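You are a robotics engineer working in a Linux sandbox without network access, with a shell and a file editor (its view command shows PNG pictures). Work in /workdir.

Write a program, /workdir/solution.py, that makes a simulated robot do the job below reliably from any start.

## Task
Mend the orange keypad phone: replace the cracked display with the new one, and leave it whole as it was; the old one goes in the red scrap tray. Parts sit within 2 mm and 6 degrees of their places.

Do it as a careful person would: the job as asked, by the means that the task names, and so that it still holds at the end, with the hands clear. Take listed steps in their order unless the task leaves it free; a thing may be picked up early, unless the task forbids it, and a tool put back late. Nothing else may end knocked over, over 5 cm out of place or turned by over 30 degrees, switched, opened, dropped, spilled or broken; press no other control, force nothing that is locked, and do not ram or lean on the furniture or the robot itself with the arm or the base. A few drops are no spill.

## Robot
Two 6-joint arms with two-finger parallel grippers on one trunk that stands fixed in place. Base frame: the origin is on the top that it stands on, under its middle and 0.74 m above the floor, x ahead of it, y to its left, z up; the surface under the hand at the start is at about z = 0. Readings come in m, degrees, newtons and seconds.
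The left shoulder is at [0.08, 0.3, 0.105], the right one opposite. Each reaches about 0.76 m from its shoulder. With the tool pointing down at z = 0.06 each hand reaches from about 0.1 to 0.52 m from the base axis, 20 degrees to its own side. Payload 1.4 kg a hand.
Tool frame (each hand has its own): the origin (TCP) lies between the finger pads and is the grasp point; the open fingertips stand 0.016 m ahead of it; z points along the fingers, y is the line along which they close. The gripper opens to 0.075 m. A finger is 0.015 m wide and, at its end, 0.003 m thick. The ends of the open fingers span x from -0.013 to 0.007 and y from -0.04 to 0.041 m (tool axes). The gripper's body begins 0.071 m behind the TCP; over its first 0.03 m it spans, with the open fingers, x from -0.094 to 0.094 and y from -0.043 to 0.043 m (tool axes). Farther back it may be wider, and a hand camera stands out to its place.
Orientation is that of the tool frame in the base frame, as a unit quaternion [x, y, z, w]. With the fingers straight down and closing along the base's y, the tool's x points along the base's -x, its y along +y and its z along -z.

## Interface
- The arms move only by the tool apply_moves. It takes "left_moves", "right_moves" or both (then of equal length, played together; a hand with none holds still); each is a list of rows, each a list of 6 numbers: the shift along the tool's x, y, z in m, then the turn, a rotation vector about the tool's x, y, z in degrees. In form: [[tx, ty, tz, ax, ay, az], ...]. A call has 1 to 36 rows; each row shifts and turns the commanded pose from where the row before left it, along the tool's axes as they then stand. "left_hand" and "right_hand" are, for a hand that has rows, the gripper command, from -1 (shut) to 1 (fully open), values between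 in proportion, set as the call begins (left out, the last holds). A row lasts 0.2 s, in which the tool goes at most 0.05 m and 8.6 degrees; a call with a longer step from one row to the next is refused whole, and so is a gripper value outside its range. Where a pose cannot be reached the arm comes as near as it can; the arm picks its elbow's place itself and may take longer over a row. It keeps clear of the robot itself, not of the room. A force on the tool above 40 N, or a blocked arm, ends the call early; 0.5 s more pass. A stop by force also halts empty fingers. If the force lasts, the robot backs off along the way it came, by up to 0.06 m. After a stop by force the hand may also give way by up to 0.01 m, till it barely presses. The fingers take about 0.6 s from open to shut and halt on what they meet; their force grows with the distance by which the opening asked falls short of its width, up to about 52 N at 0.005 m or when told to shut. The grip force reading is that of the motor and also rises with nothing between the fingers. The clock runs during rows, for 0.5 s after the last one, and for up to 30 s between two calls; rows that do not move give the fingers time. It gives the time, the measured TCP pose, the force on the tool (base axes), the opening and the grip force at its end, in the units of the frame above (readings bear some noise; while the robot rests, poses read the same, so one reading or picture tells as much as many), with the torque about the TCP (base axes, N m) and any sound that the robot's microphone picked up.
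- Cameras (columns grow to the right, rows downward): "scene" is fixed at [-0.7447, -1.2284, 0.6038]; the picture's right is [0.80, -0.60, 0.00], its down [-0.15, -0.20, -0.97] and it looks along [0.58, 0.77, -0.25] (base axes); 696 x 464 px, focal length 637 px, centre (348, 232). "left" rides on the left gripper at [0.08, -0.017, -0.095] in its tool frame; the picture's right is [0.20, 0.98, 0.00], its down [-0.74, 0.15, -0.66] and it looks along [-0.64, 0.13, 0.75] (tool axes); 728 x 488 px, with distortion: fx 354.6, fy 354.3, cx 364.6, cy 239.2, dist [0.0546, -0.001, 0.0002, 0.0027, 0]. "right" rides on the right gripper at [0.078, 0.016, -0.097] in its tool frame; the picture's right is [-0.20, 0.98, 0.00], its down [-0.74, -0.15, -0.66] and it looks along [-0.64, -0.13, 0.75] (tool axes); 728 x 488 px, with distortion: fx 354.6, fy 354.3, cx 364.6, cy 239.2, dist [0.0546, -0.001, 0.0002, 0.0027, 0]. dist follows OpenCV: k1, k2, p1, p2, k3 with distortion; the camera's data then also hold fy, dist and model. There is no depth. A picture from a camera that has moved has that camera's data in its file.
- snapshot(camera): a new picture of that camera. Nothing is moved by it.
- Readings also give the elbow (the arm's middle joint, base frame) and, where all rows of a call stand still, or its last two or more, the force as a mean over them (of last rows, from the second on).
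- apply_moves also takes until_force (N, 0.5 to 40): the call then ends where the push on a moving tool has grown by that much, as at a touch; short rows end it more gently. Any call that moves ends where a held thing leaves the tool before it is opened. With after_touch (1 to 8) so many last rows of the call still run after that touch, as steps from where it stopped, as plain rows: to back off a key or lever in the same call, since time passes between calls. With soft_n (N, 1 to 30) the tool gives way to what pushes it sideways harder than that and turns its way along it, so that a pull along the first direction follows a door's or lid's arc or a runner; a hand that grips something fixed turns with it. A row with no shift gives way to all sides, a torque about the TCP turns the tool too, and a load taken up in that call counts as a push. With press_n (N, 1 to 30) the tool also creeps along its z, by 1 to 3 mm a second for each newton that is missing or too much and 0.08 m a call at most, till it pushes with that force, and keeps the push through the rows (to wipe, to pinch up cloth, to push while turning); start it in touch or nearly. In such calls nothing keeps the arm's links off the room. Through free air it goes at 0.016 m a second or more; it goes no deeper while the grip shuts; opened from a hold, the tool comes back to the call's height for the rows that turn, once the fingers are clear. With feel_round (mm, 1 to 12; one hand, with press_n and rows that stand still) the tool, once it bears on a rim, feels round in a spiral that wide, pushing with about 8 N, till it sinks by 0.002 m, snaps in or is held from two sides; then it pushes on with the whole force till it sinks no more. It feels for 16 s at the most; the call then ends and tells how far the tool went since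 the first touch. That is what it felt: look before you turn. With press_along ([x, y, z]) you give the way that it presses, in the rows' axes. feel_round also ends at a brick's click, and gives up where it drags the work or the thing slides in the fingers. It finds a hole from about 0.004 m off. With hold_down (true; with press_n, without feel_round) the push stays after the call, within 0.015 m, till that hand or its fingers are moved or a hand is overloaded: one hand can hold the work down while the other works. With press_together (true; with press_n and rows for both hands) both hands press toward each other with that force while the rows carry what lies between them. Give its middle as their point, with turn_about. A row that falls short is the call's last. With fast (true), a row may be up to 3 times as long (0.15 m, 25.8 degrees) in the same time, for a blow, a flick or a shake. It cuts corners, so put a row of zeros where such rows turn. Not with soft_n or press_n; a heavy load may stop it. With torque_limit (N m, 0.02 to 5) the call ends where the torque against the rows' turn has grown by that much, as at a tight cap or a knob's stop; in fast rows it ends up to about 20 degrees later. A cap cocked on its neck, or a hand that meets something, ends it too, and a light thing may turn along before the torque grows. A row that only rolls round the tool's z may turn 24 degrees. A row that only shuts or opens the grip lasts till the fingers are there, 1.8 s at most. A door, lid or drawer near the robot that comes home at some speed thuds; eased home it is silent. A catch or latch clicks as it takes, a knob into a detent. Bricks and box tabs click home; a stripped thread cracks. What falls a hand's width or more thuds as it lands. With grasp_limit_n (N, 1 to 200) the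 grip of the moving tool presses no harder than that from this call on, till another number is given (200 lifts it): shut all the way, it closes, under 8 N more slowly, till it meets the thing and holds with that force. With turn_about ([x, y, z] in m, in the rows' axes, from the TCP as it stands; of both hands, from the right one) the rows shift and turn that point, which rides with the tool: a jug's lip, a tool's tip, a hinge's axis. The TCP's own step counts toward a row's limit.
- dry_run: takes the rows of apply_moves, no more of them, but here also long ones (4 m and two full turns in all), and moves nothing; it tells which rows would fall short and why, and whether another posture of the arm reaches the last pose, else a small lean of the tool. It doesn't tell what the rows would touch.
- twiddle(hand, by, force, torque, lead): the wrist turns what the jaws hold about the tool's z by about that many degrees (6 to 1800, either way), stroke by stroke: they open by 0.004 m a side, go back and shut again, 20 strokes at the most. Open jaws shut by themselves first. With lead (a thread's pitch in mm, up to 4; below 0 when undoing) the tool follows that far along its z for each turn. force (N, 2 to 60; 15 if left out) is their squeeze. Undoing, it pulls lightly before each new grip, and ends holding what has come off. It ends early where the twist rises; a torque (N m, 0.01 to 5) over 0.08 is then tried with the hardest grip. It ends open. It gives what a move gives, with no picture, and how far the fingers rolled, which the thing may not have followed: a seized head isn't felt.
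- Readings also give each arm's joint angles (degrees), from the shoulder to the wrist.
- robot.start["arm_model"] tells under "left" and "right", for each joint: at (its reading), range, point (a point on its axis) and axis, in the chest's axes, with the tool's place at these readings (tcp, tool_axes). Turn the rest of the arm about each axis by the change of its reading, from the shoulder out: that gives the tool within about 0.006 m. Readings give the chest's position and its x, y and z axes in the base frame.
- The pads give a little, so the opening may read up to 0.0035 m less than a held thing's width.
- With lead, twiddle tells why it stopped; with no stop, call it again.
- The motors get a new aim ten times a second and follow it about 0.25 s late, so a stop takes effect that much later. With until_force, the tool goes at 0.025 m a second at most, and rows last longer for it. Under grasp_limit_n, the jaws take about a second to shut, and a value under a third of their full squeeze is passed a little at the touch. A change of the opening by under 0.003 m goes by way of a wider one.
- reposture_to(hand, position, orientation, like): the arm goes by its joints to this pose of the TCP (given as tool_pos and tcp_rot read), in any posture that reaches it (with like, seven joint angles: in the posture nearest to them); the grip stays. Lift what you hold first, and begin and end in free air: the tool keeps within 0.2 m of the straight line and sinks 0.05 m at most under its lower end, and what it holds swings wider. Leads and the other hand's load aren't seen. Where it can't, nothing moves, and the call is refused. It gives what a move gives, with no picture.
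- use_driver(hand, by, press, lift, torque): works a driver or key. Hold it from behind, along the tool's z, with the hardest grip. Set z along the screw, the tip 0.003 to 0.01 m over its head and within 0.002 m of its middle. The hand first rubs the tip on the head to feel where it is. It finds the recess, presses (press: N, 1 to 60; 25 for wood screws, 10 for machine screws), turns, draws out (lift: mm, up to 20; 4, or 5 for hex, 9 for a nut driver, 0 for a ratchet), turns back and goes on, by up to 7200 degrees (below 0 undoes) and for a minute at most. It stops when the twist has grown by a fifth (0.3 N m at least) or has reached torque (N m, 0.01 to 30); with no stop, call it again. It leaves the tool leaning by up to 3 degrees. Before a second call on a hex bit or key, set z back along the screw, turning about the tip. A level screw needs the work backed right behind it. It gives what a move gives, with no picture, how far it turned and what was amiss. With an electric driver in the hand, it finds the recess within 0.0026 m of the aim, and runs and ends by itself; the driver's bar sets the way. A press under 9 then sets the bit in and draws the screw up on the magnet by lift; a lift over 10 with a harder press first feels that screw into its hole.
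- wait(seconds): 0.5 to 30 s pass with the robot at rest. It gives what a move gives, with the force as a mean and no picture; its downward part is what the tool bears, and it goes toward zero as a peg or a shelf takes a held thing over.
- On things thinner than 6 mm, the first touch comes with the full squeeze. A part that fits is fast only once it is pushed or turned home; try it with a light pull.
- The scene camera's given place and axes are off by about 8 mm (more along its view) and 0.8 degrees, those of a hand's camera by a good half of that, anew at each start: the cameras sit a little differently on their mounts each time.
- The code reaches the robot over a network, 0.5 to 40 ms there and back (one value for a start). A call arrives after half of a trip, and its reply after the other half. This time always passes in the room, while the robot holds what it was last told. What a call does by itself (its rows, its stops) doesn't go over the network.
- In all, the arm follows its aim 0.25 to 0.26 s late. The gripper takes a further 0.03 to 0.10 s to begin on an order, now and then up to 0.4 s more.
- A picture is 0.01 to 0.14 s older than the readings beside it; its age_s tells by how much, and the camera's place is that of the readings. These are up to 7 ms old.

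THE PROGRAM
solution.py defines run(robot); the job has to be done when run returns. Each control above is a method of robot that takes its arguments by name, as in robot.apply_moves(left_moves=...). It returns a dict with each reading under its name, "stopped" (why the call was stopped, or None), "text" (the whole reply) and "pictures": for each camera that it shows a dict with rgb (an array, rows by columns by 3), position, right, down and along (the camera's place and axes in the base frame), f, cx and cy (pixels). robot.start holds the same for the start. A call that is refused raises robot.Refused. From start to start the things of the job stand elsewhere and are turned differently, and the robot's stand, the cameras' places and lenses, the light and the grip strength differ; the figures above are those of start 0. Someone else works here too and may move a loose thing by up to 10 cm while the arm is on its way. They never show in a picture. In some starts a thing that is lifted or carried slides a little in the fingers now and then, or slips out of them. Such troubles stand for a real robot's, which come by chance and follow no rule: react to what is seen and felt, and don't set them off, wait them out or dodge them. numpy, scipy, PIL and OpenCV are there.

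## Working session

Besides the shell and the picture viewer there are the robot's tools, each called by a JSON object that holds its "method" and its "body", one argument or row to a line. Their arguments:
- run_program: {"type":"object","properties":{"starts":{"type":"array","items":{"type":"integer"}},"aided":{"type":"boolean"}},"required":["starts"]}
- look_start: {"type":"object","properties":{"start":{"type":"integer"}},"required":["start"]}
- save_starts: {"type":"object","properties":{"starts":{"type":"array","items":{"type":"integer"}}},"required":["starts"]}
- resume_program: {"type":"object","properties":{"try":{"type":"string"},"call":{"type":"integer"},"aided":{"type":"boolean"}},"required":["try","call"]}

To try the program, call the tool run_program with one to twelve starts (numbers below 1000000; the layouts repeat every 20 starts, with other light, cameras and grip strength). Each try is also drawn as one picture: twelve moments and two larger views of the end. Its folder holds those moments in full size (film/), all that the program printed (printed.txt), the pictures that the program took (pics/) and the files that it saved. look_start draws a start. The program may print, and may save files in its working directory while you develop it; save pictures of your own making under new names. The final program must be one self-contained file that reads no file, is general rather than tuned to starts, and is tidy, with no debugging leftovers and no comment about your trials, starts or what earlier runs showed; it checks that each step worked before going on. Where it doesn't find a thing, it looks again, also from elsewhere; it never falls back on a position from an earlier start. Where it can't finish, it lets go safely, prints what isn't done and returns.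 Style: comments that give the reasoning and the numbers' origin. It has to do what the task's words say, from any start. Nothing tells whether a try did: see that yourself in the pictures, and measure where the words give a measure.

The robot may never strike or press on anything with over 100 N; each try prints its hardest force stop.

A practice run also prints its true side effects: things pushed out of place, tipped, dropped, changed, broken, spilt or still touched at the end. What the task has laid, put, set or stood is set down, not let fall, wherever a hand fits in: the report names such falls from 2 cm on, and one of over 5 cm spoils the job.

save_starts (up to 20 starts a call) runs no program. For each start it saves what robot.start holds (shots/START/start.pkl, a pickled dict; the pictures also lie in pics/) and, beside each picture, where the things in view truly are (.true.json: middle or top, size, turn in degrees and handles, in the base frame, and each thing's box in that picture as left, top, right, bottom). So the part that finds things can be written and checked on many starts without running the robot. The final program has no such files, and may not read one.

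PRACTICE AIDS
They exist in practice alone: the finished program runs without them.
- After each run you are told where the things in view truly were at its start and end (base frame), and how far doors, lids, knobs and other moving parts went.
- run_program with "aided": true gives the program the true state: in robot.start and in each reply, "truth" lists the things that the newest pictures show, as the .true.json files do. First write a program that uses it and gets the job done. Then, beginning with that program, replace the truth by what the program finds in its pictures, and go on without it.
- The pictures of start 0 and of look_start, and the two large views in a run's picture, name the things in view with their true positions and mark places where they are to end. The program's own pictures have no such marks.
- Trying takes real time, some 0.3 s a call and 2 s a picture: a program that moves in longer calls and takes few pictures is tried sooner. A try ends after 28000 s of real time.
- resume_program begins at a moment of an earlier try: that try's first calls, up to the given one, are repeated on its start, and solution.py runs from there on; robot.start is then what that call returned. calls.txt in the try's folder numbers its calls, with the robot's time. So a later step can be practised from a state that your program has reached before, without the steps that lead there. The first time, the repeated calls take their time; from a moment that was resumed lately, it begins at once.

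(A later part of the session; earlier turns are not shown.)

```bash
cd /workdir; ls dev; wc dev/*.py; cat dev/mk.sh
```

```text
ba_fing.py
ba_in.py
ba_phone.py
core.py
dbg.py
e1.py
e_ins.py
findf.py
fing.pkl
hand.py
in.pkl
job.py
keep.py
kin.py
lib0.py
mc.py
mk.sh
mont.py
off.py
old
ph.pkl
state.pk
stiff.pk
t_find.py
things.py
vt.py
x.py
    43    128   2151 dev/ba_fing.py
    38    104   2638 dev/ba_in.py
    42    142   2782 dev/ba_phone.py
   245   1705  12374 dev/core.py
    44    366   2746 dev/dbg.py
     9     54    836 dev/e1.py
    18    127   1351 dev/e_ins.py
    17    177   1155 dev/findf.py
   211   1328  10561 dev/hand.py
   356   2210  17942 dev/job.py
   945   6337  48608 dev/keep.py
    27    154   1404 dev/kin.py
    43    256   2356 dev/lib0.py
     9     33    506 dev/mc.py
    13     54    700 dev/mont.py
    17     59   1037 dev/off.py
    18     80   1420 dev/t_find.py
    89    728   4985 dev/things.py
   111    442   6993 dev/vt.py
   111    794   7482 dev/x.py
  2406  15278 130027 total
#!/bin/bash
cd /workdir; if [ "$1" = final ]; then cat dev/core.py dev/things.py dev/hand.py dev/job.py > solution.py; else cat dev/core.py dev/things.py dev/hand.py dev/job.py dev/dbg.py > solution.py; fi
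python3 -c "import ast;ast.parse(open('solution.py').read())"
```

```bash
cd /workdir/dev; cat core.py things.py
```

```text
import cv2
import numpy as np
from scipy.spatial.transform import Rotation

# ------------------------------------------------------------------ geometry
# Lengths are in mm and angles in degrees; a pose is a 4 x 4 matrix.

inv = np.linalg.inv
norm = np.linalg.norm


def pose(x=0.0, y=0.0, z=0.0, rx=0.0, ry=0.0, rz=0.0):
    """The pose of a shift and a rotation vector."""
    m = np.eye(4)
    m[:3, :3] = Rotation.from_rotvec([rx, ry, rz], degrees=True).as_matrix()
    m[:3, 3] = x, y, z
    return m


def six(m):
    """The shift and the rotation vector of a pose."""
    return np.r_[m[:3, 3], Rotation.from_matrix(m[:3, :3]).as_rotvec(degrees=True)]


def carry_points(m, points):
    return np.asarray(points, float) @ m[:3, :3].T + m[:3, 3]


def yaw_of(m):
    return np.degrees(np.arctan2(m[1, 0], m[0, 0]))


def tilt_of(m):
    return np.degrees(np.arccos(np.clip(m[2, 2], -1, 1)))


# ------------------------------------------------------------------ outlines
# An outline is a table with one row for each point on a thing's edges:
# place (3), direction (3; seen from above the inside lies on its left),
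# colour weights (3; on log RGB, the inside scores higher), and the height of the
# edge that shows instead where the wall faces the camera (nan: none shows).

BRIGHT = np.array([1, 1, 1]) / 3
DARK = -BRIGHT
ORANGE = np.array([1.0, 0, -1])
RED = np.array([1.0, -1, 0])
GREEN = np.array([-0.5, 1, -0.5])
BLUE = np.array([0.0, -1, 1])
ANY = np.zeros(3)       # any change counts: for grey things, which may be lighter or darker than the ground


def line(a, b, colour, low=None, step=1.5):
    a, b = np.array(a, float), np.array(b, float)
    n = max(1, int(round(norm(b - a) / step)))
    points = a + np.outer((np.arange(n) + 0.5) / n, b - a)
    foot = points[:, 2] if low is None else np.full(n, low)
    return np.c_[points, np.tile(np.r_[(b - a) / norm(b - a), colour], (n, 1)), foot]


def arc(x, y, z, radius, start, end, colour, low=None, step=1.5):
    n = max(2, int(round(np.radians(end - start) * radius / step)))
    t = np.radians(start + (end - start) * (np.arange(n) + 0.5) / n)
    return np.c_[x + radius * np.cos(t), y + radius * np.sin(t), np.full(n, z), -np.sin(t), np.cos(t),
                 np.zeros(n), np.tile(colour, (n, 1)), np.full(n, z if low is None else low)]


def box(x0, x1, half, z, colour, radius=1.0, low=None, sides='FLNR', step=1.5):
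    """The Far, Left, Near and Right edges of a rectangle; small corners are left out."""
    r = radius
    ends = {'F': ((x1, r - half), (x1, half - r)), 'L': ((x1 - r, half), (x0 + r, half)),
            'N': ((x0, half - r), (x0, r - half)), 'R': ((x0 + r, -half), (x1 - r, -half))}
    rows = [line((*ends[s][0], z), (*ends[s][1], z), colour, low, step) for s in sides]
    if r > 3:
        middles = (x1 - r, half - r), (x0 + r, half - r), (x0 + r, r - half), (x1 - r, r - half)
        rows += [arc(*m, z, r, 90 * i, 90 * i + 90, colour, low, step) for i, m in enumerate(middles)]
    return np.vstack(rows)


def hole(outline):
    """The same edges as the rim of an opening: their walls face inward."""
    return outline * np.r_[1, 1, 1, -1, -1, -1, 1, 1, 1, 1]


# ------------------------------------------------------------------ pictures

class Picture:
    """A picture with its lens. Poses given to it are in the camera's frame."""

    def __init__(self, data):
        self.rgb = np.ascontiguousarray(data['rgb']).astype(np.float32)
        self.focal = np.array([data['f'], data.get('fy', data['f'])])
        self.centre = np.array([data['cx'], data['cy']])
        self.dist = np.array(data.get('dist', np.zeros(5)), float)
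        self.hidden = np.zeros(self.rgb.shape[:2], np.uint8)
        self.maps = {}

    def project(self, points):
        depth = np.maximum(points[..., 2], 1.0)
        x, y = points[..., 0] / depth, points[..., 1] / depth
        k1, k2, p1, p2, k3 = self.dist
        r = np.minimum(x * x + y * y, 4.0)      # the lens formula holds only within the view
        gain = 1 + r * (k1 + r * (k2 + r * k3))
        return np.stack([x * gain + 2 * p1 * x * y + p2 * (r + 2 * x * x),
                         y * gain + 2 * p2 * x * y + p1 * (r + 2 * y * y)], -1) * self.focal + self.centre

    def sample(self, image, uv, outside=0):
        uv = uv.astype(np.float32)
        return cv2.remap(image, uv[..., 0], uv[..., 1], cv2.INTER_LINEAR,
                         borderMode=cv2.BORDER_CONSTANT, borderValue=(outside,) * 3)

    def shadow(self, at, solids):
        """The pixels that convex solids (lists of corners) cover, and 2 more all round."""
        mask = np.zeros_like(self.hidden)
        for corners in solids:
            hull = cv2.convexHull(self.project(carry_points(at, corners)).round().astype(np.int32))
            cv2.fillConvexPoly(mask, hull, 255)
            cv2.polylines(mask, [hull], True, 255, 5)
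        return mask

    def hide(self, at, solids):
        self.hidden |= self.shadow(at, solids)
        self.maps.clear()

    def colours(self, at, points):
        """The log colours at those of some points that are in view."""
        uv = self.project(carry_points(at, points))[None]
        return np.log(self.sample(self.rgb, uv)[self.sample(self.hidden, uv, 255) == 0] + 15)

    def edges_in_view(self, outline, at, hidden=None):
        """An outline's points (with a mask, the visible ones), with their pixels, outward normals and colours."""
        points, along = outline[:, :3].copy(), outline[:, 3:6]
        eye = inv(at)[:3, 3] - points
        facing = eye[:, 0] * along[:, 1] - eye[:, 1] * along[:, 0] > 0
        points[facing, 2] = outline[facing, 9]
        keep = np.isfinite(points[:, 2])
        points, along, colour = points[keep], along[keep], outline[keep, 6:9]
        uv = self.project(carry_points(at, points))
        way = self.project(carry_points(at, points + 0.1 * along)) - uv
        way /= norm(way, axis=1, keepdims=True) + 1e-9
        normal = np.c_[-way[:, 1], way[:, 0]]
        if hidden is None:
            return points, uv, normal, colour
        keep = self.sample(hidden, uv[None] + np.array([-2.5, 0, 2.5])[:, None, None] * normal, 255).max(0) == 0
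        return points[keep], uv[keep], normal[keep], colour[keep]

    def find_edges(self, uv, normal, colour, reach, hidden):
        """For each point the offset (px, along its normal) and the contrast of the best edge."""
        steps = np.arange(-reach - 3, reach + 3.1, 0.5)
        line_uv = uv[:, None] + steps[:, None] * normal[:, None]
        side = (normal[:, ::-1] * [1, -1])[:, None]
        rgb = sum(self.sample(self.rgb, line_uv + k * side) for k in (-1, 0, 1)) / 3
        # Ratios of colours don't change with light or colour cast; 15 levels damp the grain in the dark.
        logs = np.log(rgb + 15)
        change = logs[:, 4:-8] - logs[:, 8:-4]
        fall = np.where(colour.any(1)[:, None], np.einsum('nsc,nc->ns', change, colour), np.abs(change).max(2))
        fall[(self.sample(hidden, line_uv, 255) > 0)[:, 6:-6]] = 0
        padded = np.pad(fall, ((0, 0), (1, 1)), mode='edge')
        peak = (fall >= padded[:, :-2]) & (fall >= padded[:, 2:])
        nearness = 1 - 0.6 * np.abs(steps[6:-6]) / reach
        best = np.argmax(peak * np.tanh(fall / 0.3) * nearness, axis=1)
        rows = np.arange(len(uv))
        # The log pulls a peak toward the dark side, so the edge is placed where the plain colours cross halfway.
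        near = rgb[rows[:, None], best[:, None] + 6 + np.arange(-3, 4)]
        jump = near[:, 0] - near[:, -1]
        share = np.einsum('nsc,nc->ns', near - near[:, -1:], jump) / ((jump ** 2).sum(1)[:, None] + 1e-6)
        return steps[best + 6] + 0.5 * (share.clip(0, 1).sum(1) - 3.5), fall[rows, best]

    def votes(self, colour, slack):
        """For 16 directions, a map of how well an edge of that colour within slack px faces that way."""
        key = (*colour, slack)
        if key not in self.maps:
            logs = np.log(cv2.GaussianBlur(self.rgb, (0, 0), 0.8) + 15)
            slopes = np.stack([cv2.Sobel(logs, -1, *order) / 8 for order in ((1, 0), (0, 1))])
            if colour.any():
                gx, gy = slopes @ colour.astype(np.float32)
            else:
                gx, gy = np.take_along_axis(slopes, np.square(slopes).sum(0).argmax(2)[None, ..., None], 3)[..., 0]
            # A slope of 0.035 a pixel, about three times the grain's, counts half.
            power = (gx * gx + gy * gy) * (self.hidden == 0)
            strength, facing = power / (power + 0.035 ** 2), sector(-gx, -gy)
            disc = cv2.getStructuringElement(cv2.MORPH_ELLIPSE, (2 * slack + 1,) * 2)
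            maps = np.stack([cv2.dilate(strength * (facing == k), disc) for k in range(16)])
            if not colour.any():
                maps = np.maximum(maps, np.roll(maps, 8, 0))
            maps = np.maximum(maps, 0.8 * np.maximum(np.roll(maps, 1, 0), np.roll(maps, -1, 0)))
            # Clutter has edges in all directions: less the mean, it scores nothing.
            self.maps[key] = np.pad((100 * (maps - maps.mean(0))).astype(np.int8), ((0, 0), (1, 1), (1, 1)))
        return self.maps[key]

    def search(self, outline, guesses, shifts, slack):
        """Tries every guess with every shift along its own axes; gives the best pose of each guess, best first."""
        colours = np.unique(outline[:, 6:9], axis=0)
        maps = np.stack([self.votes(colour, slack) for colour in colours])
        rows, columns = maps.shape[2:]
        found = []
        for guess in guesses:
            points, uv, normal, colour = self.edges_in_view(outline, guess)
            slopes = np.stack([self.project(carry_points(guess, points + axis)) - uv for axis in np.eye(3)])
            u = np.clip(uv[:, 0] + 1.5 + shifts @ slopes[..., 0], 0, columns - 1).astype(int)
            v = np.clip(uv[:, 1] + 1.5 + shifts @ slopes[..., 1], 0, rows - 1).astype(int)
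            layer = 16 * norm(colour[:, None] - colours, axis=2).argmin(1) + sector(*normal.T)
            scores = maps.take((layer * rows + v) * columns + u).mean(1)
            found.append((scores.max(), guess @ pose(*shifts[scores.argmax()])))
        return [at for _, at in sorted(found, key=lambda item: -item[0])]

    def fit(self, outline, guess, spread, reaches=(8, 5, 3, 2), hidden=None):
        """Moves a pose till the outline lies on the picture's edges.

        spread says how far the guess may be off, along and about the thing's own axes.
        Returns the pose, the share of the visible points that lie on an edge, and their number."""
        hidden = self.hidden if hidden is None else self.hidden | hidden
        at, stiffness = guess, np.diag(1 / np.square(np.array(spread, float)))
        for reach in reaches:
            points, uv, normal, colour = self.edges_in_view(outline, at, hidden)
            if len(points) < 12:
                return at, 0.0, 0
            offset, contrast = self.find_edges(uv, normal, colour, reach, hidden)
            goal = uv + offset[:, None] * normal
            # Neighbouring points err alike, so each counts as if good to only 1 px.
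            trust = np.clip((contrast - 0.03) / 0.1, 0, 1)
            for width in (0.6 * reach, 0.4 * reach, 0.3 * reach):
                here = self.project(carry_points(at, points))
                miss = ((goal - here) * normal).sum(1)
                slopes = np.stack([((self.project(carry_points(at @ nudge, points)) - here) * normal).sum(1)
                                   for nudge in NUDGES], 1) / 0.01
                weight = trust / (1 + (miss / width) ** 2) ** 2
                step = np.linalg.solve(slopes.T @ (slopes * weight[:, None]) + stiffness,
                                       slopes.T @ (weight * miss) - stiffness @ six(inv(guess) @ at))
                at = at @ pose(*step)
        hits = (trust > 0.3) & (np.abs(miss - slopes @ step) < 1.0)
        return at, hits.mean(), int(hits.sum())


NUDGES = [pose(*row) for row in 0.01 * np.eye(6)]


def sector(x, y):
    """Which of 16 directions a vector is nearest to."""
    return np.round(np.arctan2(y, x) * 8 / np.pi).astype(int) % 16


def lattice(x, y, z, step):
    """All shifts within +-x, +-y and +-z, a step apart."""
    axes = [step * np.arange(-int(r / step), int(r / step) + 1) for r in (x, y, z)]
    return np.stack(np.meshgrid(*axes), -1).reshape(-1, 3)


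# ------------------------------------------------------------------ the things
# The sizes are the things' own, measured in calibrated pictures to about 0.2 mm. Each thing's origin is
# the middle of its foot; x runs along the phone from the keypad to the display.

def shifted(outline, x=0.0, y=0.0, z=0.0):
    return outline + np.r_[x, y, z, np.zeros(6), z]


def block(x0, x1, y0, y1, z0, z1):
    return [(x, y, z) for x in (x0, x1) for y in (y0, y1) for z in (z0, z1)]


class Thing:
    """What a thing looks like, its size, and the heights at which its foot may lie."""

    def __init__(self, name, size, outline, level=0.0):
        self.name, self.outline, self.level = name, np.vstack(outline), level
        self.length, self.width, self.height = size
        self.solids = [block(-self.length / 2, self.length / 2, -self.width / 2, self.width / 2, 0, self.height)]


class Part(Thing):
    """A part of the phone. It lies loose between guides or snaps on; its seat is given in the phone's frame."""

    def __init__(self, name, size, outline, seat, snaps):
        super().__init__(name, size, outline, level=7.0)
        self.seat, self.snaps = pose(seat[0], 0, seat[1]), snaps


KEYS = np.vstack([shifted(box(-3.39, 3.39, 4.86, 6.29, BRIGHT, 1.2, np.nan), 7.914 * i, 10.867 * j)
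                  for i in range(-2, 3) for j in (-1, 0, 1)])
SHELL = [box(-56, 56, 24.97, 9.65, ORANGE, 11.46, 0, step=2), box(5.69, 47.06, 18.7, 10.3, -ORANGE, 2.5)]
SCREEN = [box(-21, 21, 16.98, 3.9, BRIGHT, 1.5, 0), box(-14.64, 19.62, 15.38, 3.62, DARK),
          box(-20.49, -16.39, 8.85, 3.9, ORANGE, 0.6, step=0.7)]

COVER = Part('front cover', (112, 50, 10.3), SHELL + [hole(box(-44.6, -3.5, 16.5, 10.3, ORANGE, 2, 8.8, step=2))],
             seat=(0, 30.7), snaps=True)
COVER.solids = [block(-56, -44, -25, 25, 0, 10.3), block(-4, 56, -25, 25, 0, 10.3),
                block(-56, 56, 16.5, 25, 0, 10.3), block(-56, 56, -25, -16.5, 0, 10.3)]
MAT = Part('key mat', (44, 36, 6.5), [box(-22, 22, 18.05, 3.17, ANY, 3, 0), KEYS], seat=(-24.05, 34.96), snaps=False)
RETAINER = Part('retainer', (46.8, 40.3, 4.7),
                [box(-23.39, 23.39, 20.15, 4.67, ANY, 2, 0), hole(box(-14.76, 19.44, 15.31, 4.67, ANY, 1, 4.17)),
                 box(-30.43, -25, 10.23, 0.2, ANY, 1, sides='LNR', step=1)], seat=(24.28, 34.43), snaps=True)
RETAINER.solids.append(block(-31, -23, -10.3, 10.3, 0, 1))
OLD = Part('cracked display', (42, 34, 3.9), SCREEN, seat=(24.05, 34.49), snaps=False)
NEW = Part('new display', (42, 34, 3.9), SCREEN, seat=(24.05, 34.49), snaps=False)

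# The phone's frame is that of its clamp: a blue plate with four screws, which bears the green body.
PLATE = np.vstack([box(-84.6, 84.6, 39.67, 7.6, BLUE, 5, 0.85, step=2.5)] +
                  [arc(78.86 * i, 33.97 * j, 9.14, 3, 0, 360, BRIGHT, step=1.8) for i in (-1, 1) for j in (-1, 1)])
RIM = box(-53.5, 53.5, 22.47, 34, GREEN, 8.9, step=2)
DOMES = np.vstack([arc(9 * i - 40.5, 11 * j, 34.63, 2.68, 0, 360, DARK, step=2) for i in range(4) for j in (-1, 0, 1)])
SEATED_KEYS = shifted(KEYS, x=-24.05, z=34.96)
PHONE = Thing('orange phone', (112, 50, 41), [shifted(np.vstack(SHELL), z=30.7), PLATE])

TRAY = Thing('scrap tray', (90, 110, 20), [box(-45, 45, 55, 20, RED, 12, 0, step=2.5)])
BOARD = Thing('parts board', (150, 160, 14),
              [box(-75, 75, 80, 6, ORANGE, 6, 0, step=4)] +
              [shifted(box(-16, 16, 13, 14, -GREEN, 1.5, 6), x, -41) for x in (-35, 35)])


# Where each part waits on the board: clear of the others by the fingers' room. The mat lies on a pad;
# the other two lie flat, since a pad would pass through their windows.
PARKING = {COVER: pose(-16, 52, 6), MAT: pose(-35, -41, 14), RETAINER: pose(48, 3, 6), NEW: pose(35, -41, 14)}


def cracked(picture, at):
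    """Cracks are thin bright lines over more than a twentieth of the glass; glare and reflections are broad."""
    uv = picture.project(carry_points(at, np.stack(np.meshgrid(np.arange(-12, 17, 0.5), np.arange(-13, 13, 0.5), 3.62), -1)[:, :, 0]))
    grey = np.log(picture.sample(picture.rgb, uv).mean(2) + 15)
    lines = cv2.morphologyEx(cv2.blur(grey, (2, 2)), cv2.MORPH_TOPHAT, np.ones((7, 7), np.uint8))
    return (lines > 0.15)[picture.sample(picture.hidden, uv, 255) == 0].mean() > 0.05


def looks_right(thing, picture, at):
    """Tells things of a like outline apart by what lies within it."""
    if thing in (OLD, NEW):
        return cracked(picture, at) == (thing is OLD)
    if thing is TRAY:
        floor = picture.colours(at, lattice(30, 40, 0, 5) + [0, 0, 4])
        return len(floor) > 20 and np.median(floor @ RED) > 0.35
    if thing is RETAINER:
        # The cover's window has the same size, but orange round it.
        frame = picture.colours(at, [(x, y, 4.7) for x in range(-22, 23, 2) for y in (-19.5, 19.5)] +
                                [(-22, y, 4.7) for y in range(-18, 19, 2)])
        return len(frame) > 15 and np.percentile(frame @ ORANGE, 80) < 0.45
    return True
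```

```bash
cd /workdir/dev; cat hand.py
```

```text
# ------------------------------------------------------------------ the arm
# The grip frame has its origin between the fingers' ends, y along their closing and z up
# along them, so it lies like the base frame when the hand points down.

TOOL_TO_GRIP = pose(1.2, 0, 15.6, 0, 180, 0)
WIDEST = 75.0


class Arm:
    """The left arm's kinematics, from the model that the robot gives."""
    JOINTS = [0, 1, 3, 4, 5, 6]     # the third of the seven readings is a dummy

    def __init__(self, start):
        model = start['arm_model']['left']
        chest = np.array(start['chest position'])
        self.home = np.array(model['at'])[self.JOINTS]
        self.limits = np.array(model['range'])[self.JOINTS]
        self.points = 1000 * (np.array(model['point'])[self.JOINTS] + chest)
        self.axes = np.array(model['axis'])[self.JOINTS]
        self.axes /= norm(self.axes, axis=1, keepdims=True)
        tool = pose(*1000 * (model['tcp'] + chest))
        tool[:3, :3] = Rotation.from_matrix(np.transpose(model['tool_axes'])).as_matrix()
        self.grip = tool @ TOOL_TO_GRIP

    def chain(self, angles):
        """The grip's pose, and its slopes (mm and degrees for each degree of a joint)."""
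        turns = Rotation.from_rotvec(self.axes * (angles - self.home)[:, None], degrees=True).as_matrix()
        at, axes, points = np.eye(4), [], []
        for axis, point, turn in zip(self.axes, self.points, turns):
            axes.append(at[:3, :3] @ axis)
            points.append(carry_points(at, point))
            at = at @ np.vstack([np.c_[turn, point - turn @ point], [0, 0, 0, 1]])
        at = at @ self.grip
        return at, np.c_[np.radians(np.cross(axes, at[:3, 3] - points)), axes].T

    def solve(self, goal):
        """The joint angles for a pose of the grip, or None."""
        angles = self.home.copy()
        for _ in range(60):
            at, slopes = self.chain(angles)
            miss = offset(at, goal)
            if np.abs(miss).max() < 1e-3:
                return angles
            step = np.linalg.solve(slopes.T @ slopes + 1e-4 * np.eye(6), slopes.T @ miss)
            angles = angles + step * min(1, 20 / np.abs(step).max())
        return None

    def allows(self, angles, margin):
        return angles is not None and (np.abs(angles - self.limits.mean(1)) < np.ptp(self.limits, axis=1) / 2 - margin).all()


def offset(a, b):
    """The shift and turn, in base axes, that take pose a to pose b."""
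    return np.r_[b[:3, 3] - a[:3, 3], six(b @ inv(a))[3:]]


def moved(at, change):
    """A pose shifted and turned on the spot, in base axes."""
    out = pose(0, 0, 0, *change[3:]) @ at
    out[:3, 3] = at[:3, 3] + change[:3]
    return out


# Corners of the left finger's silhouette in the grip frame, y counted from its inner face.
FINGER = np.array([(-6.26, 13.99, 44.6), (-6.11, 7.54, 28.86), (-6.13, 2.6, 1.24),
                   (-5.52, -0.07, 2), (5.51, -0.12, 2), (29.63, 0.67, 28.6)])
FINGER_SOLIDS = [[(-6, 0, 2), (6, 0, 2), (-6, 2.6, 1), (6, 2.6, 2), (-6, 7.5, 29), (30, 0, 29), (-6, 0, 29)],
                 [(-6, 7.5, 29), (30, 0, 29), (-6, 0, 29), (-7, 32, 82), (60, 0, 72), (-7, 0, 82)]]


def finger_outline(opening):
    rows = []
    for side in (-1, 1):
        corners = (FINGER + [0, opening / 2, 0]) * [1, side, 1]
        for a, b in zip(corners, corners[1:]):
            # The fingers are dark grey on a lighter, greener ground; the short edge at the tip gets closer points.
            cut, step = (0.25, 0.7) if norm(b - a) < 5 else (0.1, 1.5)
            rows.append(line(a + cut * (b - a), b - cut * (b - a), (0.3, -1.3, 0), step=step))
            rows[-1][:, 3:6] *= side
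    return np.vstack(rows)


class Trouble(Exception):
    """A step went wrong. The hand is made safe, and the step is tried again."""


class Hand:
    """The left hand with its camera. Poses are true ones: the readings, corrected by what the camera saw."""
    STIFFNESS = np.array([80, 80, 80, 10, 10, 10])      # N m/rad: each joint's torque over its lag

    def __init__(self, robot):
        self.robot, self.reply, self.arm = robot, robot.start, Arm(robot.start)
        self.command = self.reading()
        camera = robot.start['pictures']['left']
        lens = pose(*1000 * np.array(camera['position']))
        lens[:3, :3] = Rotation.from_matrix(np.transpose([camera[k] for k in ('right', 'down', 'along')])).as_matrix()
        self.eye = inv(lens) @ self.arm.grip    # the grip's pose in the camera's frame
        self.calibrated = False
        self.bias = np.zeros(6)                 # how far each joint truly stands from its reading
        self.rest = np.zeros(6)                 # the hand's error that the bias leaves unexplained
        self.trim = np.zeros(3)                 # how far the command leads the hand against friction
        self.load, self.held = None, None       # the part in the fingers, and its pose in the grip frame
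        self.heard = ''

    def reading(self):
        tool = pose(*1000 * np.array(self.reply['left_tool_pos']))
        tool[:3, :3] = Rotation.from_quat(self.reply['left_tcp_rot']).as_matrix()
        return tool @ TOOL_TO_GRIP

    def opening(self):
        return 1000 * self.reply['left_opening']

    def at(self):
        return moved(self.arm.chain(self.arm.solve(self.reading()) + self.bias)[0], self.rest)

    def reaches(self, goal, margin=3):
        angles = self.arm.solve(goal)
        return angles is not None and self.arm.allows(angles - self.bias, margin)

    def aim(self, goal, force=(0, 0, 0), point=None):
        """The command that takes the hand to a pose and, if something holds it there, pushes with a force (N).

        The joints are springs, so each is sent on by its share of the torque over its stiffness."""
        angles = self.arm.solve(moved(goal, np.r_[self.trim, 0, 0, 0] - self.rest))
        if angles is None:
            raise Trouble('a pose is out of reach')
        lever = np.zeros(3) if point is None else point - goal[:3, 3]
        torque = self.arm.chain(angles)[1].T @ np.r_[np.degrees(force), np.cross(lever, force)] / 1000
        return self.arm.chain(angles - self.bias + np.degrees(torque / self.STIFFNESS))[0]

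    def send(self, commands, step=20.0, pause=1, opening=None):
        """Moves through commands in rows of at most step mm and 6 degrees, then rests for pause rows."""
        way = [self.command]
        for command in commands:
            start = way[-1]
            change = offset(start, command)
            count = int(max(1, np.ceil(norm(change[:3]) / step), np.ceil(norm(change[3:]) / 6)))
            way += [moved(start, change * (i + 1) / count) for i in range(count)]
        way += way[-1:] * pause
        options = {} if opening is None else {'left_hand': float(np.clip(2 * opening / WIDEST - 1, -1, 1))}
        for first in range(0, len(way) - 1, 36):
            tools = [grip @ inv(TOOL_TO_GRIP) for grip in way[first:first + 37]]
            rows = [(six(inv(a) @ b) / [1000, 1000, 1000, 1, 1, 1]).tolist() for a, b in zip(tools, tools[1:])]
            self.reply = self.robot.apply_moves(left_moves=rows, **options)
            self.command = tools[-1] @ TOOL_TO_GRIP
            self.heard += str(self.reply.get('heard', ''))
            cut_short = self.reply['stopped'] or any('out of reach' in key for key in self.reply)
            if cut_short:
                self.command = self.reading()
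            if self.load and self.opening() < self.load.width - 6:
                name, self.load = self.load.name, None
                raise Trouble(f'the {name} slipped out of the fingers')
            if cut_short:
                raise Trouble(f'a move was cut short: {self.reply["stopped"] or "out of reach"}')

    def go(self, *goals, **options):
        self.trim[:] = 0
        self.send([self.aim(goal) for goal in goals], **options)

    def settle(self, goal, tolerance, step=8.0):
        """The joints stick, then jump by about 1 mm, so the command is nudged till the hand happens to be close."""
        for _ in range(10):
            self.send([self.aim(goal)], step)
            miss = offset(self.at(), goal)[:3]
            if (np.abs(miss) <= tolerance).all():
                return
            self.trim = np.clip(self.trim + 0.6 * miss, -4, 4)

    def open(self, opening):
        self.load = None
        self.send([], pause=4, opening=opening)

    def shut(self, part):
        """Grips; the pads give, so a part that is held squarely reads 1.4 mm less than its width."""
        self.send([], pause=6, opening=0)
        if abs(self.opening() - (part.width - 1.4)) > 2:
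            raise Trouble(f'the fingers shut to {self.opening():.0f} mm, not on the {part.name}')
        self.load = part

    def look(self):
        """A new picture, with the fingers and their load masked. It also shows how the load lies now."""
        picture = Picture(self.robot.snapshot(camera='left')['pictures']['left'])
        opening = self.opening()
        if not self.calibrated:
            # The camera sits some 4 mm and 0.3 degrees from its stated place; the fingers show where.
            outline = finger_outline(opening)
            guess = picture.search(outline, [self.eye], lattice(13, 13, 13, 1.5), 1)[0]
            eye, share, _ = picture.fit(outline, guess, (3, 3, 3, 0.3, 0.3, 0.3), (5, 3, 2))
            if share > 0.75:
                self.eye, self.calibrated = eye, True
        picture.hide(self.eye, [(np.array(solid) + [0, opening / 2, 0]) * [1, side, 1]
                                for solid in FINGER_SOLIDS for side in (-1, 1)])
        if self.load:
            self.held = self.see_load(picture)
            picture.hide(self.eye @ self.held, self.load.solids)
        return picture

    def see_load(self, picture):
        """The pads fix a part's side-to-side place, roll and yaw; it can only slide and pitch between them."""
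        outline, last, spread = self.load.outline, self.eye @ self.held, (2, 0.5, 2, 0.7, 3, 0.7)
        at, share, _ = picture.fit(outline, last, spread, (3, 2, 2))
        if share < 0.8:
            guesses = [last @ pose(ry=pitch) for pitch in range(-30, 31, 5)]
            fits = [picture.fit(outline, guess, spread, (3, 2, 2))
                    for guess in picture.search(outline, guesses, lattice(10, 0, 6, 1), 1)[:4]]
            at, share, _ = max(fits + [(at, share, 0)], key=lambda fit: fit[1])
        if share < 0.5:
            raise Trouble(f'cannot see how the {self.load.name} lies in the fingers')
        return inv(self.eye) @ at
```

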